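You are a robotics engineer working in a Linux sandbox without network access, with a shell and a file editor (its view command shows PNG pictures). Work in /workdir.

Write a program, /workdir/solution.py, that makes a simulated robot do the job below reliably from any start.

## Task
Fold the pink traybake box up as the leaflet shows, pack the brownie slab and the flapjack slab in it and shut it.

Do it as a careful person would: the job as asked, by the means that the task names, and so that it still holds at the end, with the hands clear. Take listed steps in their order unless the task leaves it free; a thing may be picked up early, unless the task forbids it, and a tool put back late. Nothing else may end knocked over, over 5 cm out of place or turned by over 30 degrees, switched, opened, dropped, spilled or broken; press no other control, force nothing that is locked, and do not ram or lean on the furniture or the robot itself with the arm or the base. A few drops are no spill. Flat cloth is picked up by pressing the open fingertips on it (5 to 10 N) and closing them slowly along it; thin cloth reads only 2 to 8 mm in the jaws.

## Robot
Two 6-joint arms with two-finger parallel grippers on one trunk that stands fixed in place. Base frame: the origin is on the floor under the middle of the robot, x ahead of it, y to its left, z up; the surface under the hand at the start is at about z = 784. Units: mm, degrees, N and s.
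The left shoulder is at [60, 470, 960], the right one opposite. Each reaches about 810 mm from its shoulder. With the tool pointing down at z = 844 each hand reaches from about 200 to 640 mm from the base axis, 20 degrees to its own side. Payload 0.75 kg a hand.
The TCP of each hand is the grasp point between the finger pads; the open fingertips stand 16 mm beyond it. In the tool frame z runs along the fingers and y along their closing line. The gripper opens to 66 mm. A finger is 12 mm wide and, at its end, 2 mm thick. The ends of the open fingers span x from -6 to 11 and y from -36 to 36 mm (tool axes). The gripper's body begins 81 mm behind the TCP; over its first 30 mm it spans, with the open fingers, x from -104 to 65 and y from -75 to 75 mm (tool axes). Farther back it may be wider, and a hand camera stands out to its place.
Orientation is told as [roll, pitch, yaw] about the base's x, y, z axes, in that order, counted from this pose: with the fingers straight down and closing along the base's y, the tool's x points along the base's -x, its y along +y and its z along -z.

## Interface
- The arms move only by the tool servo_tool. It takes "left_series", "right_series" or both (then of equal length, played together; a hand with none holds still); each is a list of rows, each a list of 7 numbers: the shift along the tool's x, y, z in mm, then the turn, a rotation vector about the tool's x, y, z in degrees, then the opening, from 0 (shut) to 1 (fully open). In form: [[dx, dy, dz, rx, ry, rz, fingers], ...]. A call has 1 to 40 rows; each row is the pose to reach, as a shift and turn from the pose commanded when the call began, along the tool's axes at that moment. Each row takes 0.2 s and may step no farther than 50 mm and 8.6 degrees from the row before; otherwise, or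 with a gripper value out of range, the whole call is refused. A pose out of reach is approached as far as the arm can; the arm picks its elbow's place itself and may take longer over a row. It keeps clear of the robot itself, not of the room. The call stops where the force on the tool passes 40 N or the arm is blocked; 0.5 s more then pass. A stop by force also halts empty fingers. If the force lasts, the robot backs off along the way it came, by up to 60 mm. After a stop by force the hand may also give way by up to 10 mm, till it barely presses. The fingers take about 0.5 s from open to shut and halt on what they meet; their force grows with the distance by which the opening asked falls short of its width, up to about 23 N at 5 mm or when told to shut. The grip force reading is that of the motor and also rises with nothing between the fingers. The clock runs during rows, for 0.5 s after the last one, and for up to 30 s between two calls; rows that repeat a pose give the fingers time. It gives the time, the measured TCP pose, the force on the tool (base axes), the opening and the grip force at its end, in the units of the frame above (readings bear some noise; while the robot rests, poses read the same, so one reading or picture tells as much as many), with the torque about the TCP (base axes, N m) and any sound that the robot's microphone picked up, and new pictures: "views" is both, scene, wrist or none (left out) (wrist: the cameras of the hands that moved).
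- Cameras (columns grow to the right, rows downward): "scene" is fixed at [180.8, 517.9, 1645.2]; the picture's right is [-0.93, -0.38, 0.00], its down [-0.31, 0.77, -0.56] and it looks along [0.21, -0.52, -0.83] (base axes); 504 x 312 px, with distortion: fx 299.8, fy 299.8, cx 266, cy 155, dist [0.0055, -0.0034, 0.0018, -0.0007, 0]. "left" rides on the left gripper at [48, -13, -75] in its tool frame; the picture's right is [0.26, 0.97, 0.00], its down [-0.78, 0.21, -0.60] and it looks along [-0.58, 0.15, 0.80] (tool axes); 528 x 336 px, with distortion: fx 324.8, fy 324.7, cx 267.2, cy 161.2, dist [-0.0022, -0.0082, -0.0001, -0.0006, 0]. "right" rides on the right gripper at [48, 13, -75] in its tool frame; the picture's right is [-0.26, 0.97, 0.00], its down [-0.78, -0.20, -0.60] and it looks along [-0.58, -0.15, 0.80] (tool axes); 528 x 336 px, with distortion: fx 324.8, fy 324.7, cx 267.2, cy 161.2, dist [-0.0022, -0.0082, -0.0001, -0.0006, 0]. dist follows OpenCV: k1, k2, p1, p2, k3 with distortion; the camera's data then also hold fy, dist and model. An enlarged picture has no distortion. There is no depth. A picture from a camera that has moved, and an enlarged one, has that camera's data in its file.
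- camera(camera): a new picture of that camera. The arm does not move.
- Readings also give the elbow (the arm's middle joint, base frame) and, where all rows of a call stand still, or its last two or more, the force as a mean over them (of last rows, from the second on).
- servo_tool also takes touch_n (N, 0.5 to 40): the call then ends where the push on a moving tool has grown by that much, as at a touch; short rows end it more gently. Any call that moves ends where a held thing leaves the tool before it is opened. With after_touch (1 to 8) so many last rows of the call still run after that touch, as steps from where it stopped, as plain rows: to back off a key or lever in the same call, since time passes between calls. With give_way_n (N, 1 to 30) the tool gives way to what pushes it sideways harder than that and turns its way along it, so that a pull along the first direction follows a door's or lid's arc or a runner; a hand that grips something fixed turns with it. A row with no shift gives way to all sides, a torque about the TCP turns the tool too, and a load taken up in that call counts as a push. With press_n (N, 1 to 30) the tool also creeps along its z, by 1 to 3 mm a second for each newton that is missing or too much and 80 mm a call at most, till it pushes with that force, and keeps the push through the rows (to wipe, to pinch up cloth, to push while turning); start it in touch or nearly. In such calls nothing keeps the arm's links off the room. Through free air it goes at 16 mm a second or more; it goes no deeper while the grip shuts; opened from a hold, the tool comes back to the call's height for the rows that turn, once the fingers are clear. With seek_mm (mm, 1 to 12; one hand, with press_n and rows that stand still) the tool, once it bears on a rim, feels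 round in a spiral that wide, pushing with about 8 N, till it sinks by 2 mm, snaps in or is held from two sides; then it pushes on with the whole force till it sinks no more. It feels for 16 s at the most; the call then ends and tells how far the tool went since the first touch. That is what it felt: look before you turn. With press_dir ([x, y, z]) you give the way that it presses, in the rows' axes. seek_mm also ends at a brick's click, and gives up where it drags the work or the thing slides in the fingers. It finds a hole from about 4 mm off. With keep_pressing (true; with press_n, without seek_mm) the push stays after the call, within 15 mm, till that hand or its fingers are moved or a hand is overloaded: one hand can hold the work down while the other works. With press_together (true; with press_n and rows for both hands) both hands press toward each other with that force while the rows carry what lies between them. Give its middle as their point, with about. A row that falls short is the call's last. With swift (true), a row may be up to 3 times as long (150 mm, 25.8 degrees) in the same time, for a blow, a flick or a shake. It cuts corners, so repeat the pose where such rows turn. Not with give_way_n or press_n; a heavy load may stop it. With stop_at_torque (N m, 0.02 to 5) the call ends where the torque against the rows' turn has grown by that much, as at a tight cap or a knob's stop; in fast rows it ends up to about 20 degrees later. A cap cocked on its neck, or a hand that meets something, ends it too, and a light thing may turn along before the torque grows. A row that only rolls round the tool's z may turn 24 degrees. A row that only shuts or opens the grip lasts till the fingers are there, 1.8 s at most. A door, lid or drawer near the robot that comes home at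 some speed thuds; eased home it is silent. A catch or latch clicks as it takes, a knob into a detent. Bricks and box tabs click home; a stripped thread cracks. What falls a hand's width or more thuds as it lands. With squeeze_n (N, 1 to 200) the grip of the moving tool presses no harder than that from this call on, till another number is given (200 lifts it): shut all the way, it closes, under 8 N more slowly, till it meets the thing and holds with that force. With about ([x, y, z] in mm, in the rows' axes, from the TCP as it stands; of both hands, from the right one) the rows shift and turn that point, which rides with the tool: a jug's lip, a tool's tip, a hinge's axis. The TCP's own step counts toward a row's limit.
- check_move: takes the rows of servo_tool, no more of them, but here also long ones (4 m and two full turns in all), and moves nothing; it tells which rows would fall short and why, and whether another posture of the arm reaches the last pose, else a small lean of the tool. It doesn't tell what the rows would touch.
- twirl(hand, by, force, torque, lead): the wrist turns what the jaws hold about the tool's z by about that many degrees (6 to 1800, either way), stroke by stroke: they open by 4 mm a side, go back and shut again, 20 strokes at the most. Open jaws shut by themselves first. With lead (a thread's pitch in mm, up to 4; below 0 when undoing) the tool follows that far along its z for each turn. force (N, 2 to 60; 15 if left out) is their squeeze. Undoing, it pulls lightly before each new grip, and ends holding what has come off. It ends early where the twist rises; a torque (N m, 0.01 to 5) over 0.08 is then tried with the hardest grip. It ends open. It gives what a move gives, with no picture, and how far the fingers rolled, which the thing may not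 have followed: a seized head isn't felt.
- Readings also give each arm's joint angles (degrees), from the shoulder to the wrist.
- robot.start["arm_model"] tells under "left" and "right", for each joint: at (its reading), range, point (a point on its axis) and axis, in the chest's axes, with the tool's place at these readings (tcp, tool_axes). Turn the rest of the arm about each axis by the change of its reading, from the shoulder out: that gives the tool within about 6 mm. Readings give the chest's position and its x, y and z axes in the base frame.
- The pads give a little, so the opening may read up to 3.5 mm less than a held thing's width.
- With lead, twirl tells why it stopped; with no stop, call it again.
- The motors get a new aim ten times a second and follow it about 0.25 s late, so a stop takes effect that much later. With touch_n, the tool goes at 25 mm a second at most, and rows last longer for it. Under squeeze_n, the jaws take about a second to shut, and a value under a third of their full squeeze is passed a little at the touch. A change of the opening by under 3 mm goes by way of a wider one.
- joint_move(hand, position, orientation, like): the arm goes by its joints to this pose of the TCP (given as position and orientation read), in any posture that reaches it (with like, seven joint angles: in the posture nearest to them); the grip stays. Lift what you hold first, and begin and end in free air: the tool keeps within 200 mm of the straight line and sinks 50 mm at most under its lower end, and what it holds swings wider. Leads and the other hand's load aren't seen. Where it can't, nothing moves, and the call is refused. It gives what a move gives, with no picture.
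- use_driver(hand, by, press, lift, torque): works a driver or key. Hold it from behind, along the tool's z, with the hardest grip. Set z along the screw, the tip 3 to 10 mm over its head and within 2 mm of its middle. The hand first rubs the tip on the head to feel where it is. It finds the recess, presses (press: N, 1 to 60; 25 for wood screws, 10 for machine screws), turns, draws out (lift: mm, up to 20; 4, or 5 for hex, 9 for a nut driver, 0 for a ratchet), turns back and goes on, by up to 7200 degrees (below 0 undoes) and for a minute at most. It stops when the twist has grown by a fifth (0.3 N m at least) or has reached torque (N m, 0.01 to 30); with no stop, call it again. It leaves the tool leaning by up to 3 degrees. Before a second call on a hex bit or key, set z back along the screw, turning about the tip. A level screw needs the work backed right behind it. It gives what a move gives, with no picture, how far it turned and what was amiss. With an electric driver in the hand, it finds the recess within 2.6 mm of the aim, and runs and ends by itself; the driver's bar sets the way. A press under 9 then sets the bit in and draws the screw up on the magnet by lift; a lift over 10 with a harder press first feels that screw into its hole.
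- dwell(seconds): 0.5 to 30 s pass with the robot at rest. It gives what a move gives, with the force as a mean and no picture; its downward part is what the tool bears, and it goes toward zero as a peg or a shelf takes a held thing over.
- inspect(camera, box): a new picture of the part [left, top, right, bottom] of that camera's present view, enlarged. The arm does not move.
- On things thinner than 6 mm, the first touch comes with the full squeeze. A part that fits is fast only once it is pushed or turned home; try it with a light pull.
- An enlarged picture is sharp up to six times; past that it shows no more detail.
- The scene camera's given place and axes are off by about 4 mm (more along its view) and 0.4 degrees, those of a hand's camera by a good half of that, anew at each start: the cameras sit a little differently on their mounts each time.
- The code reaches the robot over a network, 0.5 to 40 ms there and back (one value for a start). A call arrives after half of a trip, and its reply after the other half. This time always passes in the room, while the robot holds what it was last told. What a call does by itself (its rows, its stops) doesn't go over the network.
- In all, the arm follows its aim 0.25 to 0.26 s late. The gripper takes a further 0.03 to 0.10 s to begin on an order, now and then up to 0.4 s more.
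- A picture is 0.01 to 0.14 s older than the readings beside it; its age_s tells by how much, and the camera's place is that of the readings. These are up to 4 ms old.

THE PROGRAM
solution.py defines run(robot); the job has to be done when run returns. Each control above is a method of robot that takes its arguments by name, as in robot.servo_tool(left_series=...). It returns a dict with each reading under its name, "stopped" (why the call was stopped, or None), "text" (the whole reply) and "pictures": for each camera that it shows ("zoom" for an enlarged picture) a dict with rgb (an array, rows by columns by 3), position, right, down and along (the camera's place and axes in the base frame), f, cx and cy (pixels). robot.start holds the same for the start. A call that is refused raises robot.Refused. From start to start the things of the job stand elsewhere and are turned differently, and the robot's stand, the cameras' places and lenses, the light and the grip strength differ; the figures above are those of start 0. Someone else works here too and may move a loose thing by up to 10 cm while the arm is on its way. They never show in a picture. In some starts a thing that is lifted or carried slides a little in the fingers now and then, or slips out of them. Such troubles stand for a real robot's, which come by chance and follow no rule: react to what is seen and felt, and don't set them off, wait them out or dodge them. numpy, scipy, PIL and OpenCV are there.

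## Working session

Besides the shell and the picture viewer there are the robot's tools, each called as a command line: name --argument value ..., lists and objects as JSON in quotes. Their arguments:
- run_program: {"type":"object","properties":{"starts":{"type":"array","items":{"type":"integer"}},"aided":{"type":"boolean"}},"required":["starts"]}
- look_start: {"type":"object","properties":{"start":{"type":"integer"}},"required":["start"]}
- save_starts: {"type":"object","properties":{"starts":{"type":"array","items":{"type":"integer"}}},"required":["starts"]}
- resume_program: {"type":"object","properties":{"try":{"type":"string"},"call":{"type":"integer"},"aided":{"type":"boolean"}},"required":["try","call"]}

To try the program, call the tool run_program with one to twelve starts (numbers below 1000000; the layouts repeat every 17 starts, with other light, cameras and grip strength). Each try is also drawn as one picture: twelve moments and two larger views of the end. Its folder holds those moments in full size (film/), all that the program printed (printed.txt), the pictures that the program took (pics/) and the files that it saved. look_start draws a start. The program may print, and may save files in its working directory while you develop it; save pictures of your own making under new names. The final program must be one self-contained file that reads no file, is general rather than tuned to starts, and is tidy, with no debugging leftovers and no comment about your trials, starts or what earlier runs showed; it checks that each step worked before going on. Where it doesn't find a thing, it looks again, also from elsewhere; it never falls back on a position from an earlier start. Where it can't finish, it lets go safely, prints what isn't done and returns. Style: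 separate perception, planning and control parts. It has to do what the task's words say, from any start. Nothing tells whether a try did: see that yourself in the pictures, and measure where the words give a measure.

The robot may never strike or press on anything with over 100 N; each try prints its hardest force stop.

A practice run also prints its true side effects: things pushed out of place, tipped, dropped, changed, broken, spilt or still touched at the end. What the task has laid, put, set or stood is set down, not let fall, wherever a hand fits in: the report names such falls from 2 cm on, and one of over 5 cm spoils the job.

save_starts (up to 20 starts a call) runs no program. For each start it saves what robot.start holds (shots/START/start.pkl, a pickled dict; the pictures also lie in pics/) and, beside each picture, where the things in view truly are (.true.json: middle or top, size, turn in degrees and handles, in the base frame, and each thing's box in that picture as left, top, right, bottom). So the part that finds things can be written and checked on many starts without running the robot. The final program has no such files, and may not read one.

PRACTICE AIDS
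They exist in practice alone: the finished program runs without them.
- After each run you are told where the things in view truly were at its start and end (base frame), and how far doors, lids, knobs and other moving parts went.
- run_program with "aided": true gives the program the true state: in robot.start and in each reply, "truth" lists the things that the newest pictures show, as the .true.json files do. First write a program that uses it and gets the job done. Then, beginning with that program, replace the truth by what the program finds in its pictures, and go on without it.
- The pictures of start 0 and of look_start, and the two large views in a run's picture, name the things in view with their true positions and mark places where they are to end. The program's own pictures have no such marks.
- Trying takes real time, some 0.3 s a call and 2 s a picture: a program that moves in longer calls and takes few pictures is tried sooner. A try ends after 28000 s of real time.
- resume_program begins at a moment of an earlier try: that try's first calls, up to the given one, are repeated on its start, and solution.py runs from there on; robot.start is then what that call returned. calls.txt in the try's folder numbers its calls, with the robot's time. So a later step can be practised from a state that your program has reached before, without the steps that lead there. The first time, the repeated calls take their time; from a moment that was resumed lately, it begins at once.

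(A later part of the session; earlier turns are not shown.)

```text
truly, at the start (base frame, mm): pink traybake box middle [423.0, 185.0, 785.0], turned -28.0 degrees; brownie slab middle [377.0, -137.0, 793.0], turned -18.0 degrees; pink traybake box inside top [424.0, 186.0, 787.0], turned -28.0 degrees; flapjack slab middle [548.0, -92.0, 793.0], turned 26.0 degrees; pink traybake box inner wall middle [343.0, 33.0, 785.0], turned to -0.0 degrees (shut 90.0, open 0.0); pink traybake box wall top middle [358.0, 62.0, 785.0], turned to -0.0 degrees (shut 90.0, open 0.0); pink traybake box front wall middle [374.0, 91.0, 785.0], turned to -0.0 degrees (shut 90.0, open 0.0); pink traybake box left side middle [325.0, 237.0, 785.0], turned to -0.0 degrees (shut 90.0, open 0.0); pink traybake box left front ear middle [277.0, 146.0, 785.0], turned to -0.0 degrees (shut 90.0, open 0.0); pink traybake box left back ear middle [373.0, 327.0, 785.0], turned to 0.0 degrees (shut 90.0, open 0.0); pink traybake box right side middle [522.0, 133.0, 785.0], turned to -0.0 degrees (shut 90.0, open 0.0); pink traybake box back wall middle [473.0, 279.0, 785.0], turned to -0.0 degrees (shut 90.0, open 0.0); pink traybake box left lid wing middle [433.0, 418.0, 785.0], turned to 0.0 degrees (shut 90.0, open 0.0); pink traybake box right back ear middle [569.0, 224.0, 785.0], turned to 0.0 degrees (shut 90.0, open 0.0); pink traybake box lid middle [520.0, 368.0, 785.0], turned to 0.0 degrees (shut 90.0, open 0.0)
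truly, at the end (base frame, mm): pink traybake box middle [401.0, -32.0, 785.0], turned 0.0 degrees; pink traybake box wall top middle [400.0, -105.0, 844.0], turned to 92.2 degrees (shut 90.0, open 0.0); pink traybake box front wall middle [400.0, -109.0, 815.0], turned to 89.5 degrees (shut 90.0, open 0.0); pink traybake box inner wall middle [400.0, -102.0, 815.0], turned to 87.1 degrees (shut 90.0, open 0.0); pink traybake box lid flap middle [400.0, -97.0, 813.0], turned to 85.2 degrees (shut 90.0, open 0.0); bundled apron middle [418.0, 802.0, 844.0], turned -82.0 degrees; pink traybake box back wall middle [401.0, 46.0, 815.0], turned to 88.0 degrees (shut 90.0, open 0.0); bundled apron middle [420.0, 815.0, 806.0], turned -90.0 degrees; pink traybake box lid middle [401.0, -25.0, 841.0], turned to 94.6 degrees (shut 90.0, open 0.0)
truly, parts that move: pink traybake box inner wall turns from 90 (shut) to 0 (open) degrees: -0 at the start, -0 to 99.6 on the way, 87.1 at the end; pink traybake box wall top turns from 90 (shut) to 0 (open) degrees: -0 at the start, -0 to 97.3 on the way, 92.2 at the end; pink traybake box front wall turns from 90 (shut) to 0 (open) degrees: -0 at the start, -0.6 to 90.4 on the way, 89.5 at the end; pink traybake box left side turns from 90 (shut) to 0 (open) degrees: -0 at the start, -0 to 147.8 on the way, 89.7 at the end; pink traybake box left front ear turns from 90 (shut) to 0 (open) degrees: -0 at the start, -31.7 to 145.8 on the way, 89.6 at the end; pink traybake box left back ear turns from 90 (shut) to 0 (open) degrees: 0 at the start, -31.6 to 145.6 on the way, 89.5 at the end; pink traybake box right side turns from 90 (shut) to 0 (open) degrees: -0 at the start, -0 to 148.4 on the way, 89.7 at the end; pink traybake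 box back wall turns from 90 (shut) to 0 (open) degrees: -0 at the start, -0.4 to 90.4 on the way, 88 at the end

start 104: the program ran to its end; ended at 1196 s after 609 calls; force stops 0; side effects: none; picture: runs/065_start104/film.png
truly, at the start (base frame, mm): pink traybake box middle [366.0, 107.0, 785.0], turned 7.0 degrees; brownie slab middle [353.0, -156.0, 793.0], turned 9.0 degrees; pink traybake box inside top [366.0, 109.0, 787.0], turned 7.0 degrees; flapjack slab middle [516.0, -170.0, 793.0], turned -22.0 degrees; pink traybake box inner wall middle [388.0, -63.0, 785.0], turned to -0.0 degrees (shut 90.0, open 0.0); pink traybake box wall top middle [384.0, -31.0, 785.0], turned to -0.0 degrees (shut 90.0, open 0.0); pink traybake box left side middle [256.0, 93.0, 785.0], turned to -0.0 degrees (shut 90.0, open 0.0); pink traybake box back wall middle [353.0, 213.0, 785.0], turned to -0.0 degrees (shut 90.0, open 0.0); pink traybake box left front ear middle [269.0, -9.0, 785.0], turned to -0.0 degrees (shut 90.0, open 0.0); pink traybake box front wall middle [380.0, 2.0, 785.0], turned to -0.0 degrees (shut 90.0, open 0.0); pink traybake box left back ear middle [243.0, 195.0, 785.0], turned to 0.0 degrees (shut 90.0, open 0.0); pink traybake box right side middle [476.0, 121.0, 785.0], turned to -0.0 degrees (shut 90.0, open 0.0); pink traybake box right back ear middle [463.0, 223.0, 785.0], turned to 0.0 degrees (shut 90.0, open 0.0); pink traybake box lid middle [340.0, 313.0, 785.0], turned to 0.0 degrees (shut 90.0, open 0.0); pink traybake box left lid wing middle [241.0, 304.0, 785.0], turned to 0.0 degrees (shut 90.0, open 0.0); pink traybake box right front ear middle [489.0, 20.0, 785.0], turned to -0.0 degrees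 (shut 90.0, open 0.0)
truly, at the end (base frame, mm): pink traybake box middle [401.0, -35.0, 785.0], turned 0.0 degrees; bundled apron middle [418.0, 752.0, 844.0], turned -82.0 degrees; pink traybake box wall top middle [401.0, -109.0, 845.0], turned to 76.4 degrees (shut 90.0, open 0.0); pink traybake box front wall middle [401.0, -112.0, 815.0], turned to 89.7 degrees (shut 90.0, open 0.0); pink traybake box inner wall middle [401.0, -105.0, 817.0], turned to 102.7 degrees (shut 90.0, open 0.0); pink traybake box lid flap middle [401.0, -101.0, 813.0], turned to 87.1 degrees (shut 90.0, open 0.0); pink traybake box left back ear middle [349.0, 38.0, 815.0], turned to 89.6 degrees (shut 90.0, open 0.0); pink traybake box back wall middle [401.0, 41.0, 815.0], turned to 89.6 degrees (shut 90.0, open 0.0); pink traybake box lid middle [401.0, -30.0, 841.0], turned to 93.0 degrees (shut 90.0, open 0.0); pink traybake box left side middle [319.0, -35.0, 815.0], turned to 89.6 degrees (shut 90.0, open 0.0); pink traybake box left lid wing middle [327.0, -33.0, 818.0], turned to 96.6 degrees (shut 90.0, open 0.0)
truly, parts that move: pink traybake box inner wall turns from 90 (shut) to 0 (open) degrees: -0 at the start, -0 to 109.4 on the way, 102.7 at the end; pink traybake box wall top turns from 90 (shut) to 0 (open) degrees: -0 at the start, -0 to 97.1 on the way, 76.4 at the end; pink traybake box left side turns from 90 (shut) to 0 (open) degrees: -0 at the start, -0 to 147 on the way, 89.6 at the end; pink traybake box back wall turns from 90 (shut) to 0 (open) degrees: -0 at the start, -0.2 to 90.4 on the way, 89.6 at the end; pink traybake box left front ear turns from 90 (shut) to 0 (open) degrees: -0 at the start, -27.9 to 146.5 on the way, 89.6 at the end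; pink traybake box front wall turns from 90 (shut) to 0 (open) degrees: -0 at the start, -0.2 to 90.4 on the way, 89.7 at the end; pink traybake box left back ear turns from 90 (shut) to 0 (open) degrees: 0 at the start, -27.9 to 144.7 on the way, 89.6 at the end; pink traybake box right side turns from 90 (shut) to 0 (open) degrees: -0 at the start, -0 to 147.3 on the way, 89.6 at the end

start 105: the program ran to its end; ended at 937 s after 522 calls; force stops 0; side effects: none; picture: runs/065_start105/film.png
truly, at the start (base frame, mm): pink traybake box middle [488.0, 165.0, 785.0], turned 7.0 degrees; brownie slab middle [420.0, -198.0, 793.0], turned -69.0 degrees; pink traybake box inside top [488.0, 167.0, 787.0], turned 7.0 degrees; flapjack slab middle [669.0, -210.0, 793.0], turned -129.0 degrees; pink traybake box left side middle [378.0, 152.0, 785.0], turned to -0.0 degrees (shut 90.0, open 0.0); pink traybake box left front ear middle [391.0, 50.0, 785.0], turned to -0.0 degrees (shut 90.0, open 0.0); pink traybake box left back ear middle [365.0, 253.0, 785.0], turned to 0.0 degrees (shut 90.0, open 0.0); pink traybake box front wall middle [502.0, 60.0, 785.0], turned to -0.0 degrees (shut 90.0, open 0.0); pink traybake box back wall middle [475.0, 271.0, 785.0], turned to -0.0 degrees (shut 90.0, open 0.0); pink traybake box wall top middle [506.0, 27.0, 785.0], turned to -0.0 degrees (shut 90.0, open 0.0); pink traybake box left lid wing middle [364.0, 362.0, 785.0], turned to 0.0 degrees (shut 90.0, open 0.0); pink traybake box inner wall middle [510.0, -5.0, 785.0], turned to 0.0 degrees (shut 90.0, open 0.0); pink traybake box lid middle [463.0, 371.0, 785.0], turned to 0.0 degrees (shut 90.0, open 0.0)
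truly, at the end (base frame, mm): pink traybake box middle [406.0, 16.0, 785.0], turned -1.0 degrees; brownie slab middle [374.0, 1.0, 796.0], turned -92.0 degrees; pink traybake box inside top [406.0, 18.0, 787.0], turned -1.0 degrees; flapjack slab middle [431.0, 7.0, 796.0], turned -91.0 degrees; pink traybake box left side middle [323.0, 17.0, 815.0], turned to 87.2 degrees (shut 90.0, open 0.0); pink traybake box left back ear middle [353.0, 97.0, 816.0], turned to 77.1 degrees (shut 90.0, open 0.0); pink traybake box left front ear middle [351.0, -59.0, 816.0], turned to 84.3 degrees (shut 90.0, open 0.0); pink traybake box right back ear middle [460.0, 90.0, 816.0], turned to 86.5 degrees (shut 90.0, open 0.0); pink traybake box inner wall middle [404.0, -104.0, 833.0], turned to 57.4 degrees (shut 90.0, open 0.0); pink traybake box back wall middle [407.0, 122.0, 785.0], turned to 0.0 degrees (shut 90.0, open 0.0); pink traybake box right side middle [488.0, 15.0, 815.0], turned to 87.7 degrees (shut 90.0, open 0.0); pink traybake box right front ear middle [458.0, -59.0, 816.0], turned to 88.0 degrees (shut 90.0, open 0.0); pink traybake box front wall middle [404.0, -89.0, 794.0], turned to 16.5 degrees (shut 90.0, open 0.0); pink traybake box left lid wing middle [309.0, 228.0, 785.0], turned to -0.0 degrees (shut 90.0, open 0.0); pink traybake box wall top middle [404.0, -119.0, 805.0], turned to 48.5 degrees (shut 90.0, open 0.0); pink traybake box lid middle [409.0, 223.0, 785.0], turned to -0.0 degrees (shut 90.0, open 0.0)
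truly, parts that move: pink traybake box left side turns from 90 (shut) to 0 (open) degrees: -0 at the start, -0 to 145.5 on the way, 87.2 at the end; pink traybake box left front ear turns from 90 (shut) to 0 (open) degrees: -0 at the start, -25.4 to 145.8 on the way, 84.3 at the end; pink traybake box left back ear turns from 90 (shut) to 0 (open) degrees: 0 at the start, -25.4 to 146.9 on the way, 77.1 at the end; pink traybake box front wall turns from 90 (shut) to 0 (open) degrees: -0 at the start, -0.2 to 90.4 on the way, 16.5 at the end; pink traybake box back wall turns from 90 (shut) to 0 (open) degrees: -0 at the start, -0.4 to 0.2 on the way, 0 at the end; pink traybake box wall top turns from 90 (shut) to 0 (open) degrees: -0 at the start, -0 to 96 on the way, 48.5 at the end; pink traybake box left lid wing turns from 90 (shut) to 0 (open) degrees: 0 at the start, 0 to 0.6 on the way, -0 at the end; pink traybake box inner wall turns from 90 (shut) to 0 (open) degrees: 0 at the start, 0 to 109.7 on the way, 57.4 at the end

start 106: the program ran to its end; ended at 1138 s after 592 calls; force stops 0; side effects: none; picture: runs/065_start106/film.png
truly, at the start (base frame, mm): pink traybake box middle [433.0, 104.0, 785.0], turned -10.0 degrees; brownie slab middle [402.0, -182.0, 793.0], turned -17.0 degrees; pink traybake box inside top [434.0, 106.0, 787.0], turned -10.0 degrees; flapjack slab middle [556.0, -166.0, 793.0], turned 112.0 degrees; pink traybake box left side middle [324.0, 124.0, 785.0], turned to -0.0 degrees (shut 90.0, open 0.0); pink traybake box left front ear middle [306.0, 23.0, 785.0], turned to -0.0 degrees (shut 90.0, open 0.0); pink traybake box left back ear middle [343.0, 225.0, 785.0], turned to 0.0 degrees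 (shut 90.0, open 0.0); pink traybake box front wall middle [414.0, 0.0, 785.0], turned to -0.0 degrees (shut 90.0, open 0.0); pink traybake box back wall middle [453.0, 209.0, 785.0], turned to -0.0 degrees (shut 90.0, open 0.0); pink traybake box wall top middle [408.0, -33.0, 785.0], turned to -0.0 degrees (shut 90.0, open 0.0); pink traybake box inner wall middle [402.0, -65.0, 785.0], turned to -0.0 degrees (shut 90.0, open 0.0); pink traybake box right side middle [543.0, 84.0, 785.0], turned to -0.0 degrees (shut 90.0, open 0.0); pink traybake box left lid wing middle [374.0, 329.0, 785.0], turned to 0.0 degrees (shut 90.0, open 0.0); pink traybake box right front ear middle [524.0, -17.0, 785.0], turned to -0.0 degrees (shut 90.0, open 0.0); pink traybake box lid middle [471.0, 308.0, 785.0], turned to 0.0 degrees (shut 90.0, open 0.0); pink traybake box right back ear middle [561.0, 185.0, 785.0], turned to 0.0 degrees (shut 90.0, open 0.0)
truly, at the end (base frame, mm): pink traybake box middle [403.0, -38.0, 785.0], turned -1.0 degrees; bundled apron middle [368.0, 752.0, 844.0], turned -82.0 degrees; pink traybake box wall top middle [402.0, -112.0, 845.0], turned to 74.4 degrees (shut 90.0, open 0.0); pink traybake box front wall middle [402.0, -115.0, 815.0], turned to 88.8 degrees (shut 90.0, open 0.0); bundled apron middle [370.0, 765.0, 806.0], turned -90.0 degrees; pink traybake box inner wall middle [402.0, -101.0, 818.0], turned to 90.4 degrees (shut 90.0, open 0.0); pink traybake box lid flap middle [402.0, -97.0, 817.0], turned to 103.7 degrees (shut 90.0, open 0.0); pink traybake box left back ear middle [352.0, 36.0, 815.0], turned to 89.5 degrees (shut 90.0, open 0.0); pink traybake box back wall middle [405.0, 39.0, 815.0], turned to 89.1 degrees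 (shut 90.0, open 0.0); pink traybake box lid middle [404.0, -32.0, 843.0], turned to 92.0 degrees (shut 90.0, open 0.0); pink traybake box left lid wing middle [329.0, -34.0, 820.0], turned to 96.9 degrees (shut 90.0, open 0.0); pink traybake box left side middle [322.0, -36.0, 815.0], turned to 89.4 degrees (shut 90.0, open 0.0)
truly, parts that move: pink traybake box left side turns from 90 (shut) to 0 (open) degrees: -0 at the start, -0 to 146.9 on the way, 89.4 at the end; pink traybake box left front ear turns from 90 (shut) to 0 (open) degrees: -0 at the start, -27.9 to 145.1 on the way, 89.5 at the end; pink traybake box left back ear turns from 90 (shut) to 0 (open) degrees: 0 at the start, -27.9 to 147.7 on the way, 89.5 at the end; pink traybake box front wall turns from 90 (shut) to 0 (open) degrees: -0 at the start, -0.2 to 90.4 on the way, 88.8 at the end; pink traybake box back wall turns from 90 (shut) to 0 (open) degrees: -0 at the start, -0.3 to 90.4 on the way, 89.1 at the end; pink traybake box wall top turns from 90 (shut) to 0 (open) degrees: -0 at the start, -0 to 96.3 on the way, 74.4 at the end; pink traybake box inner wall turns from 90 (shut) to 0 (open) degrees: -0 at the start, -0 to 109.9 on the way, 90.4 at the end; pink traybake box right side turns from 90 (shut) to 0 (open) degrees: -0 at the start, -0 to 151.9 on the way, 89.4 at the end

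start 107: the program ran to its end; ended at 915 s after 475 calls; force stops 0; side effects: none; picture: runs/065_start107/film.png
truly, at the start (base frame, mm): pink traybake box middle [383.0, 44.0, 785.0], turned -20.0 degrees; brownie slab middle [401.0, -236.0, 793.0], turned 171.0 degrees; pink traybake box inside top [384.0, 45.0, 787.0], turned -20.0 degrees; flapjack slab middle [558.0, -186.0, 793.0], turned -142.0 degrees; pink traybake box left side middle [279.0, 82.0, 785.0], turned to -0.0 degrees (shut 90.0, open 0.0); pink traybake box back wall middle [420.0, 144.0, 785.0], turned to -0.0 degrees (shut 90.0, open 0.0); pink traybake box left back ear middle [314.0, 178.0, 785.0], turned to 0.0 degrees (shut 90.0, open 0.0); pink traybake box front wall middle [347.0, -56.0, 785.0], turned to -0.0 degrees (shut 90.0, open 0.0); pink traybake box left front ear middle [244.0, -15.0, 785.0], turned to -0.0 degrees (shut 90.0, open 0.0); pink traybake box right side middle [488.0, 6.0, 785.0], turned to -0.0 degrees (shut 90.0, open 0.0); pink traybake box wall top middle [336.0, -87.0, 785.0], turned to -0.0 degrees (shut 90.0, open 0.0); pink traybake box right back ear middle [523.0, 103.0, 785.0], turned to 0.0 degrees (shut 90.0, open 0.0); pink traybake box inner wall middle [325.0, -118.0, 785.0], turned to 0.0 degrees (shut 90.0, open 0.0); pink traybake box lid middle [454.0, 239.0, 785.0], turned to 0.0 degrees (shut 90.0, open 0.0); pink traybake box left lid wing middle [362.0, 276.0, 785.0], turned to 0.0 degrees (shut 90.0, open 0.0); pink traybake box right front ear middle [453.0, -90.0, 785.0], turned to -0.0 degrees (shut 90.0, open 0.0)
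truly, at the end (base frame, mm): pink traybake box middle [394.0, 80.0, 785.0], turned -2.0 degrees; brownie slab middle [401.0, -236.0, 793.0], turned 171.0 degrees; pink traybake box inside top [394.0, 82.0, 787.0], turned -2.0 degrees; flapjack slab middle [558.0, -186.0, 793.0], turned -142.0 degrees; pink traybake box left side middle [312.0, 83.0, 815.0], turned to 89.4 degrees (shut 90.0, open 0.0); pink traybake box left back ear middle [344.0, 158.0, 815.0], turned to 85.2 degrees (shut 90.0, open 0.0); pink traybake box wall top middle [391.0, 7.0, 845.0], turned to 70.0 degrees (shut 90.0, open 0.0); pink traybake box left front ear middle [339.0, 9.0, 815.0], turned to 89.6 degrees (shut 90.0, open 0.0); pink traybake box inner wall middle [391.0, 11.0, 817.0], turned to 107.3 degrees (shut 90.0, open 0.0); pink traybake box right back ear middle [449.0, 154.0, 815.0], turned to 85.4 degrees (shut 90.0, open 0.0); pink traybake box front wall middle [391.0, 4.0, 815.0], turned to 89.7 degrees (shut 90.0, open 0.0); pink traybake box back wall middle [397.0, 186.0, 785.0], turned to -0.0 degrees (shut 90.0, open 0.0); pink traybake box right side middle [476.0, 78.0, 815.0], turned to 88.4 degrees (shut 90.0, open 0.0); pink traybake box right front ear middle [444.0, 5.0, 815.0], turned to 89.6 degrees (shut 90.0, open 0.0); pink traybake box left lid wing middle [301.0, 294.0, 785.0], turned to 0.4 degrees (shut 90.0, open 0.0); pink traybake box lid middle [401.0, 287.0, 785.0], turned to 0.0 degrees (shut 90.0, open 0.0)
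truly, parts that move: pink traybake box left side turns from 90 (shut) to 0 (open) degrees: -0 at the start, -0 to 146.7 on the way, 89.4 at the end; pink traybake box back wall turns from 90 (shut) to 0 (open) degrees: -0 at the start, -0.3 to 1.5 on the way, -0 at the end; pink traybake box left back ear turns from 90 (shut) to 0 (open) degrees: 0 at the start, -27.9 to 145 on the way, 85.2 at the end; pink traybake box front wall turns from 90 (shut) to 0 (open) degrees: -0 at the start, -0.3 to 90.4 on the way, 89.7 at the end; pink traybake box left front ear turns from 90 (shut) to 0 (open) degrees: -0 at the start, -27.9 to 143.6 on the way, 89.6 at the end; pink traybake box right side turns from 90 (shut) to 0 (open) degrees: -0 at the start, -0 to 147.5 on the way, 88.4 at the end; pink traybake box wall top turns from 90 (shut) to 0 (open) degrees: -0 at the start, -0 to 97.1 on the way, 70 at the end; pink traybake box right back ear turns from 90 (shut) to 0 (open) degrees: 0 at the start, -29.9 to 144.8 on the way, 85.4 at the end

start 108: the program ran to its end; ended at 1289 s after 669 calls; force stops 0; side effects: none; picture: runs/065_start108/film.png
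truly, at the start (base frame, mm): pink traybake box middle [369.0, 133.0, 785.0], turned -10.0 degrees; brownie slab middle [342.0, -185.0, 793.0], turned 34.0 degrees; pink traybake box inside top [370.0, 134.0, 787.0], turned -10.0 degrees; flapjack slab middle [477.0, -157.0, 793.0], turned -172.0 degrees; pink traybake box left front ear middle [242.0, 51.0, 785.0], turned to -0.0 degrees (shut 90.0, open 0.0); pink traybake box left side middle [260.0, 152.0, 785.0], turned to -0.0 degrees (shut 90.0, open 0.0); pink traybake box front wall middle [351.0, 28.0, 785.0], turned to -0.0 degrees (shut 90.0, open 0.0); pink traybake box wall top middle [345.0, -4.0, 785.0], turned to -0.0 degrees (shut 90.0, open 0.0); pink traybake box inner wall middle [339.0, -36.0, 785.0], turned to -0.0 degrees (shut 90.0, open 0.0); pink traybake box left back ear middle [278.0, 253.0, 785.0], turned to 0.0 degrees (shut 90.0, open 0.0); pink traybake box back wall middle [388.0, 237.0, 785.0], turned to -0.0 degrees (shut 90.0, open 0.0); pink traybake box right front ear middle [461.0, 12.0, 785.0], turned to -0.0 degrees (shut 90.0, open 0.0); pink traybake box right side middle [479.0, 113.0, 785.0], turned to -0.0 degrees (shut 90.0, open 0.0); pink traybake box right back ear middle [497.0, 214.0, 785.0], turned to 0.0 degrees (shut 90.0, open 0.0); pink traybake box left lid wing middle [308.0, 357.0, 785.0], turned to 0.0 degrees (shut 90.0, open 0.0); pink traybake box lid middle [406.0, 337.0, 785.0], turned to 0.0 degrees (shut 90.0, open 0.0)
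truly, at the end (base frame, mm): pink traybake box middle [404.0, -33.0, 785.0], turned 2.0 degrees; bundled apron middle [418.0, 752.0, 844.0], turned -82.0 degrees; pink traybake box wall top middle [406.0, -106.0, 844.0], turned to 89.6 degrees (shut 90.0, open 0.0); pink traybake box left front ear middle [354.0, -108.0, 815.0], turned to 89.6 degrees (shut 90.0, open 0.0); pink traybake box front wall middle [406.0, -110.0, 815.0], turned to 89.5 degrees (shut 90.0, open 0.0); pink traybake box inner wall middle [406.0, -102.0, 815.0], turned to 89.7 degrees (shut 90.0, open 0.0); bundled apron middle [420.0, 765.0, 806.0], turned -90.0 degrees; pink traybake box lid flap middle [406.0, -98.0, 816.0], turned to 86.5 degrees (shut 90.0, open 0.0); pink traybake box back wall middle [402.0, 45.0, 815.0], turned to 88.0 degrees (shut 90.0, open 0.0); pink traybake box left back ear middle [350.0, 39.0, 815.0], turned to 89.5 degrees (shut 90.0, open 0.0)
truly, parts that move: pink traybake box left front ear turns from 90 (shut) to 0 (open) degrees: -0 at the start, -42.4 to 144.3 on the way, 89.6 at the end; pink traybake box left side turns from 90 (shut) to 0 (open) degrees: -0 at the start, -0 to 150.4 on the way, 89.5 at the end; pink traybake box front wall turns from 90 (shut) to 0 (open) degrees: -0 at the start, -0.2 to 90.4 on the way, 89.5 at the end; pink traybake box wall top turns from 90 (shut) to 0 (open) degrees: -0 at the start, -0 to 96.7 on the way, 89.6 at the end; pink traybake box inner wall turns from 90 (shut) to 0 (open) degrees: -0 at the start, -0 to 108.6 on the way, 89.7 at the end; pink traybake box left back ear turns from 90 (shut) to 0 (open) degrees: 0 at the start, -42.3 to 145.1 on the way, 89.5 at the end; pink traybake box back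 wall turns from 90 (shut) to 0 (open) degrees: -0 at the start, -0.3 to 90.4 on the way, 88 at the end; pink traybake box right front ear turns from 90 (shut) to 0 (open) degrees: -0 at the start, -27.5 to 149.1 on the way, 89.6 at the end

start 109: the program ran to its end; ended at 1169 s after 600 calls; force stops 0; side effects: none; picture: runs/065_start109/film.png
truly, at the start (base frame, mm): pink traybake box middle [369.0, 90.0, 785.0], turned -27.0 degrees; brownie slab middle [280.0, -239.0, 793.0], turned -98.0 degrees; pink traybake box inside top [369.0, 91.0, 787.0], turned -27.0 degrees; flapjack slab middle [533.0, -222.0, 793.0], turned -16.0 degrees; pink traybake box left front ear middle [223.0, 48.0, 785.0], turned to -0.0 degrees (shut 90.0, open 0.0); pink traybake box left side middle [269.0, 140.0, 785.0], turned to -0.0 degrees (shut 90.0, open 0.0); pink traybake box front wall middle [321.0, -5.0, 785.0], turned to -0.0 degrees (shut 90.0, open 0.0); pink traybake box wall top middle [306.0, -34.0, 785.0], turned to -0.0 degrees (shut 90.0, open 0.0); pink traybake box inner wall middle [291.0, -63.0, 785.0], turned to -0.0 degrees (shut 90.0, open 0.0); pink traybake box left back ear middle [316.0, 231.0, 785.0], turned to 0.0 degrees (shut 90.0, open 0.0); pink traybake box back wall middle [417.0, 185.0, 785.0], turned to -0.0 degrees (shut 90.0, open 0.0); pink traybake box right front ear middle [421.0, -52.0, 785.0], turned to -0.0 degrees (shut 90.0, open 0.0); pink traybake box right side middle [468.0, 40.0, 785.0], turned to -0.0 degrees (shut 90.0, open 0.0); pink traybake box right back ear middle [514.0, 131.0, 785.0], turned to 0.0 degrees (shut 90.0, open 0.0); pink traybake box left lid wing middle [375.0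, 323.0, 785.0], turned to 0.0 degrees (shut 90.0, open 0.0); pink traybake box lid middle [462.0, 275.0, 785.0], turned to 0.0 degrees (shut 90.0, open 0.0)
truly, at the end (base frame, mm): pink traybake box middle [396.0, -37.0, 785.0], turned 0.0 degrees; bundled apron middle [368.0, 702.0, 844.0], turned -82.0 degrees; bundled apron middle [370.0, 715.0, 806.0], turned -90.0 degrees; pink traybake box wall top middle [397.0, -112.0, 845.0], turned to 72.0 degrees (shut 90.0, open 0.0); pink traybake box left front ear middle [344.0, -111.0, 815.0], turned to 89.5 degrees (shut 90.0, open 0.0); pink traybake box front wall middle [397.0, -115.0, 815.0], turned to 88.6 degrees (shut 90.0, open 0.0); pink traybake box inner wall middle [396.0, -99.0, 819.0], turned to 90.4 degrees (shut 90.0, open 0.0); pink traybake box lid flap middle [396.0, -95.0, 819.0], turned to 105.4 degrees (shut 90.0, open 0.0); pink traybake box back wall middle [396.0, 40.0, 815.0], turned to 88.0 degrees (shut 90.0, open 0.0); pink traybake box left back ear middle [344.0, 36.0, 815.0], turned to 89.5 degrees (shut 90.0, open 0.0); pink traybake box lid middle [396.0, -30.0, 843.0], turned to 92.5 degrees (shut 90.0, open 0.0); pink traybake box left side middle [314.0, -37.0, 815.0], turned to 89.4 degrees (shut 90.0, open 0.0); pink traybake box left lid wing middle [321.0, -34.0, 821.0], turned to 94.7 degrees (shut 90.0, open 0.0)
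truly, parts that move: pink traybake box left front ear turns from 90 (shut) to 0 (open) degrees: -0 at the start, -27.7 to 146.5 on the way, 89.5 at the end; pink traybake box left side turns from 90 (shut) to 0 (open) degrees: -0 at the start, -0 to 146.3 on the way, 89.4 at the end; pink traybake box front wall turns from 90 (shut) to 0 (open) degrees: -0 at the start, -0.9 to 90.4 on the way, 88.6 at the end; pink traybake box wall top turns from 90 (shut) to 0 (open) degrees: -0 at the start, -0 to 97.2 on the way, 72 at the end; pink traybake box inner wall turns from 90 (shut) to 0 (open) degrees: -0 at the start, -0 to 110.9 on the way, 90.4 at the end; pink traybake box left back ear turns from 90 (shut) to 0 (open) degrees: 0 at the start, -27.7 to 145.9 on the way, 89.5 at the end; pink traybake box back wall turns from 90 (shut) to 0 (open) degrees: -0 at the start, -0.3 to 90.4 on the way, 88 at the end; pink traybake box right front ear turns from 90 (shut) to 0 (open) degrees: -0 at the start, -32 to 149.5 on the way, 89.5 at the end

start 110: the program ran to its end; ended at 1176 s after 601 calls; force stops 1, the hardest at 41 N; side effects: none; picture: runs/065_start110/film.png
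truly, at the start (base frame, mm): pink traybake box middle [370.0, 144.0, 785.0], turned -6.0 degrees; brownie slab middle [328.0, -135.0, 793.0], turned 177.0 degrees; pink traybake box inside top [370.0, 145.0, 787.0], turned -6.0 degrees; flapjack slab middle [547.0, -148.0, 793.0], turned 0.0 degrees; pink traybake box left side middle [259.0, 155.0, 785.0], turned to -0.0 degrees (shut 90.0, open 0.0); pink traybake box left front ear middle [248.0, 53.0, 785.0], turned to -0.0 degrees (shut 90.0, open 0.0); pink traybake box front wall middle [358.0, 38.0, 785.0], turned to -0.0 degrees (shut 90.0, open 0.0); pink traybake box left back ear middle [270.0, 257.0, 785.0], turned to 0.0 degrees (shut 90.0, open 0.0); pink traybake box wall top middle [355.0, 5.0, 785.0], turned to -0.0 degrees (shut 90.0, open 0.0); pink traybake box back wall middle [381.0, 249.0, 785.0], turned to -0.0 degrees (shut 90.0, open 0.0); pink traybake box inner wall middle [351.0, -27.0, 785.0], turned to 0.0 degrees (shut 90.0, open 0.0); pink traybake box right side middle [480.0, 132.0, 785.0], turned to -0.0 degrees (shut 90.0, open 0.0); pink traybake box right front ear middle [469.0, 30.0, 785.0], turned to -0.0 degrees (shut 90.0, open 0.0); pink traybake box left lid wing middle [293.0, 364.0, 785.0], turned to 0.0 degrees (shut 90.0, open 0.0); pink traybake box right back ear middle [491.0, 234.0, 785.0], turned to 0.0 degrees (shut 90.0, open 0.0); pink traybake box lid middle [392.0, 350.0, 785.0], turned to 0.0 degrees (shut 90.0, open 0.0)
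truly, at the end (base frame, mm): pink traybake box middle [401.0, -39.0, 785.0], turned 1.0 degrees; pink traybake box wall top middle [402.0, -113.0, 845.0], turned to 77.2 degrees (shut 90.0, open 0.0); pink traybake box left front ear middle [350.0, -113.0, 815.0], turned to 89.6 degrees (shut 90.0, open 0.0); pink traybake box front wall middle [402.0, -116.0, 815.0], turned to 89.7 degrees (shut 90.0, open 0.0); pink traybake box inner wall middle [402.0, -109.0, 816.0], turned to 101.9 degrees (shut 90.0, open 0.0); pink traybake box lid flap middle [402.0, -104.0, 816.0], turned to 86.5 degrees (shut 90.0, open 0.0); pink traybake box right front ear middle [454.0, -112.0, 815.0], turned to 89.6 degrees (shut 90.0, open 0.0); pink traybake box back wall middle [400.0, 38.0, 815.0], turned to 88.0 degrees (shut 90.0, open 0.0); pink traybake box lid middle [401.0, -32.0, 842.0], turned to 93.4 degrees (shut 90.0, open 0.0); pink traybake box left side middle [319.0, -40.0, 815.0], turned to 89.5 degrees (shut 90.0, open 0.0); pink traybake box left lid wing middle [326.0, -36.0, 820.0], turned to 94.5 degrees (shut 90.0, open 0.0)
truly, parts that move: pink traybake box left side turns from 90 (shut) to 0 (open) degrees: -0 at the start, -0 to 148.9 on the way, 89.5 at the end; pink traybake box left front ear turns from 90 (shut) to 0 (open) degrees: -0 at the start, -36.3 to 145.1 on the way, 89.6 at the end; pink traybake box front wall turns from 90 (shut) to 0 (open) degrees: -0 at the start, -0.2 to 90.4 on the way, 89.7 at the end; pink traybake box left back ear turns from 90 (shut) to 0 (open) degrees: 0 at the start, -36.3 to 145.9 on the way, 89.8 at the end; pink traybake box wall top turns from 90 (shut) to 0 (open) degrees: -0 at the start, -0 to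 95.9 on the way, 77.2 at the end; pink traybake box back wall turns from 90 (shut) to 0 (open) degrees: -0 at the start, -0.7 to 90.4 on the way, 88 at the end; pink traybake box inner wall turns from 90 (shut) to 0 (open) degrees: 0 at the start, 0 to 108.7 on the way, 101.9 at the end; pink traybake box right side turns from 90 (shut) to 0 (open) degrees: -0 at the start, -0 to 146.1 on the way, 89.5 at the end

start 111: the program ran to its end; ended at 1126 s after 569 calls; force stops 0; side effects: none; picture: runs/065_start111/film.png
truly, at the start (base frame, mm): pink traybake box middle [421.0, 159.0, 785.0], turned -17.0 degrees; brownie slab middle [415.0, -131.0, 793.0], turned 153.0 degrees; pink traybake box inside top [421.0, 161.0, 787.0], turned -17.0 degrees; flapjack slab middle [616.0, -102.0, 793.0], turned -138.0 degrees; pink traybake box left side middle [315.0, 192.0, 785.0], turned to -0.0 degrees (shut 90.0, open 0.0); pink traybake box left front ear middle [285.0, 93.0, 785.0], turned to -0.0 degrees (shut 90.0, open 0.0); pink traybake box front wall middle [390.0, 58.0, 785.0], turned to -0.0 degrees (shut 90.0, open 0.0); pink traybake box left back ear middle [345.0, 290.0, 785.0], turned to 0.0 degrees (shut 90.0, open 0.0); pink traybake box wall top middle [380.0, 26.0, 785.0], turned to -0.0 degrees (shut 90.0, open 0.0); pink traybake box inner wall middle [371.0, -5.0, 785.0], turned to -0.0 degrees (shut 90.0, open 0.0); pink traybake box back wall middle [452.0, 261.0, 785.0], turned to -0.0 degrees (shut 90.0, open 0.0); pink traybake box right side middle [527.0, 127.0, 785.0], turned to -0.0 degrees (shut 90.0, open 0.0); pink traybake box right front ear middle [497.0, 29.0, 785.0], turned to -0.0 degrees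 (shut 90.0, open 0.0); pink traybake box left lid wing middle [387.0, 390.0, 785.0], turned to 0.0 degrees (shut 90.0, open 0.0); pink traybake box right back ear middle [557.0, 225.0, 785.0], turned to 0.0 degrees (shut 90.0, open 0.0); pink traybake box lid middle [481.0, 358.0, 785.0], turned to 0.0 degrees (shut 90.0, open 0.0)
truly, at the end (base frame, mm): pink traybake box middle [406.0, -31.0, 785.0], turned 0.0 degrees; pink traybake box wall top middle [405.0, -104.0, 844.0], turned to 88.7 degrees (shut 90.0, open 0.0); pink traybake box left front ear middle [353.0, -104.0, 815.0], turned to 89.6 degrees (shut 90.0, open 0.0); pink traybake box front wall middle [405.0, -108.0, 815.0], turned to 89.5 degrees (shut 90.0, open 0.0); pink traybake box inner wall middle [405.0, -100.0, 815.0], turned to 90.6 degrees (shut 90.0, open 0.0); pink traybake box lid flap middle [406.0, -96.0, 818.0], turned to 87.2 degrees (shut 90.0, open 0.0); pink traybake box left back ear middle [354.0, 43.0, 815.0], turned to 89.5 degrees (shut 90.0, open 0.0); pink traybake box back wall middle [407.0, 47.0, 815.0], turned to 87.9 degrees (shut 90.0, open 0.0); pink traybake box lid middle [406.0, -24.0, 843.0], turned to 92.7 degrees (shut 90.0, open 0.0)
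truly, parts that move: pink traybake box left side turns from 90 (shut) to 0 (open) degrees: -0 at the start, -0 to 146.9 on the way, 89.4 at the end; pink traybake box left front ear turns from 90 (shut) to 0 (open) degrees: -0 at the start, -27.9 to 143.5 on the way, 89.6 at the end; pink traybake box front wall turns from 90 (shut) to 0 (open) degrees: -0 at the start, -0.2 to 90.4 on the way, 89.5 at the end; pink traybake box left back ear turns from 90 (shut) to 0 (open) degrees: 0 at the start, -27.9 to 145.6 on the way, 89.5 at the end; pink traybake box wall top turns from 90 (shut) to 0 (open) degrees: -0 at the start, -0 to 91.3 on the way, 88.7 at the end; pink traybake box inner wall turns from 90 (shut) to 0 (open) degrees: -0 at the start, -0 to 110.6 on the way, 90.6 at the end; pink traybake box back wall turns from 90 (shut) to 0 (open) degrees: -0 at the start, -0.2 to 90.4 on the way, 87.9 at the end; pink traybake box right side turns from 90 (shut) to 0 (open) degrees: -0 at the start, -0 to 145.9 on the way, 89.4 at the end
```

```bash
cd /workdir && for d in runs/065_*; do echo "--- $d"; sed -n '/== lock_front/,/== pack/p' $d/out.txt | cut -c1-170; done; cat t/w.py; diff keep/r61/e_job.py src/e_job.py; diff keep/r61/c_planning.py src/c_planning.py
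```

```text
--- runs/065_start100
== lock_front 336 t661
  341 drag (395 75 -0.9) FR=43 IW=18(-8~3)
  STOP 350 lock_front/lock_tabs/roll_front ['stopped in row 29 (right hand): the held thing left the tool; the commanded pose is now the measured one']
  361 press_ta l [ 35 -45  11] err [-13  19 -51] w0
  SOUND 362 click, click
  STOP 362 lock_front/lock_tabs/press_tabs_home ['stopped in row 11 (right hand): the held thing left the tool; the commanded pose is now the measured one']
  377 lock_tab FR=90 WT=90(-58~3) IW=89(-25~3) NFE=90 FFE=90
== pack 377 t742
--- runs/065_start101
== lock_front 332 t658
  337 drag (398 91 1.1) FR=46(+3~3)
  339 drag (396 74 1.1)
  STOP 348 lock_front/lock_tabs/roll_front ['stopped in row 29 (right hand): the held thing left the tool; the commanded pose is now the measured one']
  SOUND 362 click, click
  375 lock_tab FR=90 WT=94(-36~3) IW=85(-21~5)
== pack 375 t736
--- runs/065_start102
== lock_front 317 t624
  321 drag (397 76 3.0) FR=45(+6~2)
  STOP 330 lock_front/lock_tabs/roll_front ['stopped in row 29 (right hand): the held thing left the tool; the commanded pose is now the measured one']
  335 roll_fro r [-15 -73  15] err [ -7  -1 -12] w12
  STOP 336 press_tabs_home/hover/rise ['stopped in row 9 (right hand): the held thing left the tool; the commanded pose is now the measured one']
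  337 rise l [ -5 107  90] err [ -5   3 -15] w0
  SOUND 343 click, click
  356 lock_tab FR=90 WT=94(-36~3) IW=85(-22~4) NFE=90
== pack 356 t698
--- runs/065_start103
== lock_front 337 t640
  342 drag (396 74 -1.2) FR=46
  STOP 351 lock_front/lock_tabs/roll_front ['stopped in row 28 (right hand): the held thing left the tool; the commanded pose is now the measured one']
  SOUND 355 click, click
  376 lock_tab FR=90 WT=94(-43~7) IW=85(-17~7) NFE=90(-3~0)
== pack 376 t710
--- runs/065_start104
== lock_front 331 t652
  335 drag (395 77 1.3) FR=46(+3~3)
  STOP 344 lock_front/lock_tabs/roll_front ['stopped in row 28 (right hand): the held thing left the tool; the commanded pose is now the measured one']
  357 press_ta l [ 38 -45  12] err [-10  19 -50] w0
  371 lock_tab FR=90 WT=70(-22~4) IW=108(-33~5) NFE=90(-4~0)
  379 press_ta l [ 39 -45   9] err [ -9  19 -53] w0
  390 lock_tab WT=70(-22~4) IW=108(-34~5)
== pack 390 t772
--- runs/065_start105
== lock_front 324 t636
  328 drag (397 75 1.3) FR=46(+4~0)
  STOP 337 lock_front/lock_tabs/roll_front ['stopped in row 29 (right hand): the held thing left the tool; the commanded pose is now the measured one']
  338 roll_fro r [ -3 -66  39] err [ 5  2 12] w22
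  339 roll_fro r [ -1 -70  39] err [ 7  2 12] w12
  350 press_ta l [ 36 -44   9] err [-12  20 -53] w0
  364 lock_tab FR=90 WT=71(-5~7) IW=103(-19~8) NFE=90(-3~1)
  372 press_ta l [ 36 -45  10] err [-12  19 -52] w0
  383 lock_tab WT=72(-32~6) IW=101(-48~7)
== pack 383 t758
--- runs/065_start106
== lock_front 316 t605
  320 drag (395 80 -1.0) FR=45
  STOP 329 lock_front/lock_tabs/roll_front ['stopped in row 29 (right hand): the held thing left the tool; the commanded pose is now the measured one']
  342 press_ta l [ 36 -46  13] err [-12  18 -49] w0
  356 lock_tab FR=90 WT=70(-12~3) IW=109(-51~3) NFE=90
  363 press_ta l [ 39 -50  13] err [ -9  18 -49] w0
  364 press_ta l [ 38 -46  16] err [-10  18 -46] w0
  375 lock_tab WT=70(-12~3) IW=108(-45~4)
== pack 375 t722
--- runs/065_start107
== lock_front 325 t644
  329 drag (395 80 -2.1) FR=46(+5~3)
  STOP 338 lock_front/lock_tabs/roll_front ['stopped in row 29 (right hand): the held thing left the tool; the commanded pose is now the measured one']
  351 press_ta l [ 37 -46  12] err [-11  18 -50] w0
  365 lock_tab FR=90 WT=70(-16~3) IW=108(-36~4) NS=90 NFE=90(-4~0)
  372 press_ta l [ 37 -49  14] err [-11  19 -48] w0
  373 press_ta l [ 39 -45  15] err [ -9  19 -47] w0
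  384 lock_tab WT=70(-16~3) IW=107(-44~4)
== pack 384 t763
--- runs/065_start108
== lock_front 400 t761
  404 drag (395 86 -1.5) FR=46
  406 drag (397 72 -1.4)
  STOP 415 lock_front/lock_tabs/roll_front ['stopped in row 28 (right hand): the held thing left the tool; the commanded pose is now the measured one']
  STOP 426 lock_front/lock_tabs/press_tabs_home ['stopped in row 8 (right hand): the held thing left the tool; the commanded pose is now the measured one']
  427 press_ta l [ 37 -47  14] err [-11  17 -48] w0
  SOUND 428 click, click
  442 lock_tab FR=90 WT=92(-13~10) IW=87(+15~10) NFE=90(-3~0)
== pack 442 t840
--- runs/065_start109
== lock_front 315 t615
  319 drag (395 80 -2.5) FR=45
  STOP 328 lock_front/lock_tabs/roll_front ['stopped in row 28 (right hand): the held thing left the tool; the commanded pose is now the measured one']
  341 press_ta l [ 37 -46  11] err [-11  18 -51] w0
  355 lock_tab FR=90 WT=70(-8~6) IW=108(-53~7) NFE=90
  363 press_ta l [ 38 -47  15] err [-10  17 -47] w0
  374 lock_tab WT=70(-17~7) IW=108(-41~7)
== pack 374 t733
--- runs/065_start110
== lock_front 322 t637
  326 drag (395 89 0.4) FR=46(+5~3)
  328 drag (398 72 0.5)
  STOP 337 lock_front/lock_tabs/roll_front ['stopped in row 29 (right hand): the held thing left the tool; the commanded pose is now the measured one']
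  STOP 351 lock_front/lock_tabs/press_tabs_home ['stopped in row 12 (left hand): the force on the tool passed its limit at 41 N (the readings are from after the']
Trouble while trying to lock the inner wall's tabs: stopped in row 12 (left hand): the force on the tool passed its limit at 41 N (the readings are from after the stop); 
  367 lock_fro FR=90 WT=70(-20~3) IW=109(-29~6) NFE=90(-84~10) FFE=90(-15~2) FBE=86
  374 press_ta l [ 37 -45  10] err [-11  19 -52] w0
  385 lock_tab WT=70(-20~3) IW=108(-40~4)
== pack 385 t758
--- runs/065_start111
== lock_front 318 t635
  322 drag (396 89 -0.9) FR=46(+5~3)
  324 drag (397 72 -0.8)
  SOUND 341 click, click
  353 lock_tab FR=90 WT=91(-33~3) IW=88(-24~4) NS=89 NFE=90 FFE=90
== pack 353 t704
import sys; sys.path.insert(0,"/workdir")
import lv,glob
for d in sorted(sum([glob.glob('runs/%03d_*'%int(a)) for a in sys.argv[1:]],[])):
    r=d[5:8].lstrip('0')+'_'+d.split('start')[1]; L=lv.load(r)
    print(r,' '.join('%.0f%s'%(e['r']['right_grip_width'],'*' if e['r'].get('heard') else '') for e in L if e['tag']=='lock_front' and e['call']=='servo_tool' and 'right_series' in e['kw'] and 1<e['r']['right_grip_width']<24 and (e['kw']['right_series'][-1][6]==0 or e['r'].get('heard'))))
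31c31
<     def sees(self, *changed):
---
>     def sees(self, *changed, guesses=({},)):
33,34c33,35
<         box = Box(self.frame, self.angles)
<         result = follow(box, self.eyes.all_showing(box), [name for name in changed if name not in self.fixed])
---
>         boxes = [Box(self.frame, {**self.angles, **guess}) for guess in guesses]
>         free = [name for name in changed if name not in self.fixed]
>         result = follow_likeliest(boxes, self.eyes.all_showing(boxes[0]), free)
39,40c40,41
<     def look(self, *changed):
<         if not self.sees(*changed):
---
>     def look(self, *changed, guesses=({},)):
>         if not self.sees(*changed, guesses=guesses):
345d345
<         self.hold("left", HOLD_BACK_WALL)
348,349c348,353
<         if self.angles["front wall"] >= 83:
<             self.press_tabs_home()
---
>         else:
>             self.park("right")
>         self.press_tabs_home()
>         self.make_way("right", -50)
>         self.hover("right", vantage(-90))
>         self.look(*FRONT, guesses=(SPRUNG_OPEN, LOCKED))
355c359,360
<         """Rolls the inner wall over the ears and starts its tabs in their slots, so that the front wall stays up."""
---
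>         """The right hand rolls the inner wall over the ears and holds it there, with its tabs over their slots."""
>         self.hold("left", HOLD_BACK_WALL)
360,361c365,366
<         self.move("right", *path, step=10)
<         self.angles.update(zip(FRONT, SPRUNG_OPEN))
---
>         self.move("right", *path, wall_squeeze(-2, 22).shifted(y=4), step=10)
>         self.angles.update(SPRUNG_OPEN)
363,371c368,374
<         self.move("right", wall_squeeze(0, 22).shifted(z=5))
<         for _ in range(2):
<             if self.rig.clicks < 2:
<                 self.move("right", *[wall_squeeze(-5, 15)] * 2)
<                 self.move("right", *[wall_squeeze(-5)] * 3)
<                 self.move("right", *[wall_squeeze(lean).pressing(22) for lean in (-5, -2, 1, 4, 7)])
<         self.move("right", wall_squeeze(4, 16).pressing(8), *[wall_squeeze(0).opened(OPEN)] * 3)
<         self.rise("right")
<         self.look_at_front()
---
>         for _ in range(4):
>             self.move("right", wall_squeeze(-4, 12), wall_squeeze(-14), wall_squeeze(-14), wall_squeeze(-2))
>             if self.rig.arms["right"].width < 10.3:
>                 self.move("right", wall_squeeze(-2, self.rig.arms["right"].width + 0.4)._replace(force=vec(0, 2, -6)))
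>                 return
>             self.move("right", *[wall_squeeze(0, 17)] * 2)
>         raise Trouble("the inner wall doesn't come close to the front wall")
374,375c377,387
<         self.hover("right", WALL_PRESS)
<         self.move("right", WALL_PRESS.shifted(z=5), WALL_PRESS, *[WALL_PRESS.pressing(n) for n in (7, 14, 18, 21, 23, 25)])
---
>         """The left hand presses the inner wall down till its tabs click."""
>         aside = WALL_PRESS.shifted(y=70, z=40)
>         self.hover("left", aside)
>         self.move("left", aside, WALL_PRESS.shifted(z=14))
>         self.rig.settle("left")
>         for spot in (WALL_PRESS.shifted(y=y) for y in (0, 4, -4)):
>             self.move("left", self.pose("left").pressing(0).at_height(spot.p[2] + 12), spot.shifted(z=12), spot.shifted(z=6),
>                       *[spot.pressing(newtons) for newtons in (0, 7, 14, 18, 21, 23, 25)])
>             if self.rig.clicks >= 2:
>                 break
>         self.move("right", *[self.pose("right").pressing(0).opened(OPEN)] * 2)
377,385c389
<         self.move("right", WALL_PRESS.shifted(z=12), WALL_PRESS.shifted(y=-45, z=60).opened(OPEN))
<         self.look_at_front()
< 
<     def look_at_front(self):
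<         self.angles.update(dict.fromkeys(FRONT, 90.0))
<         if not self.sees("front wall") or self.angles["front wall"] < 83:
<             self.angles.update(zip(FRONT, SPRUNG_OPEN))
<             self.hover("right", vantage(-90))
<             self.look(*FRONT)
---
>         self.move("left", spot, spot.shifted(z=12), aside)
286c286
<             R = facing(180, np.interp(fold, (70, 148), (-10, -20)), -lean)
---
>             R = facing(180, np.interp(fold, (70, 148), (-10, -26)), -lean)
293,294c293,294
<     """The jaws press the inner wall to the front wall; as they lean toward the lid, they draw its tabs down."""
<     return Pose(vec(-8, -72.5 + gap / 4.5, 20), facing(180, -20, lean), gap)
---
>     """The jaws press the inner wall to the front wall; as they lean outward, they lift its tabs."""
>     return Pose(vec(-8, -71.5, 27), facing(180, -34, lean), gap)
297c297
< WALL_PRESS = Pose(vec(0, -61, 62.5), facing(180, -6, -55), 0.0)  # the back of a finger lies across the wall top
---
> WALL_PRESS = Pose(vec(48, -68, 62), facing(80, 10, 25), 0.0)  # the shut fingertips stand on the inner wall's top edge
```

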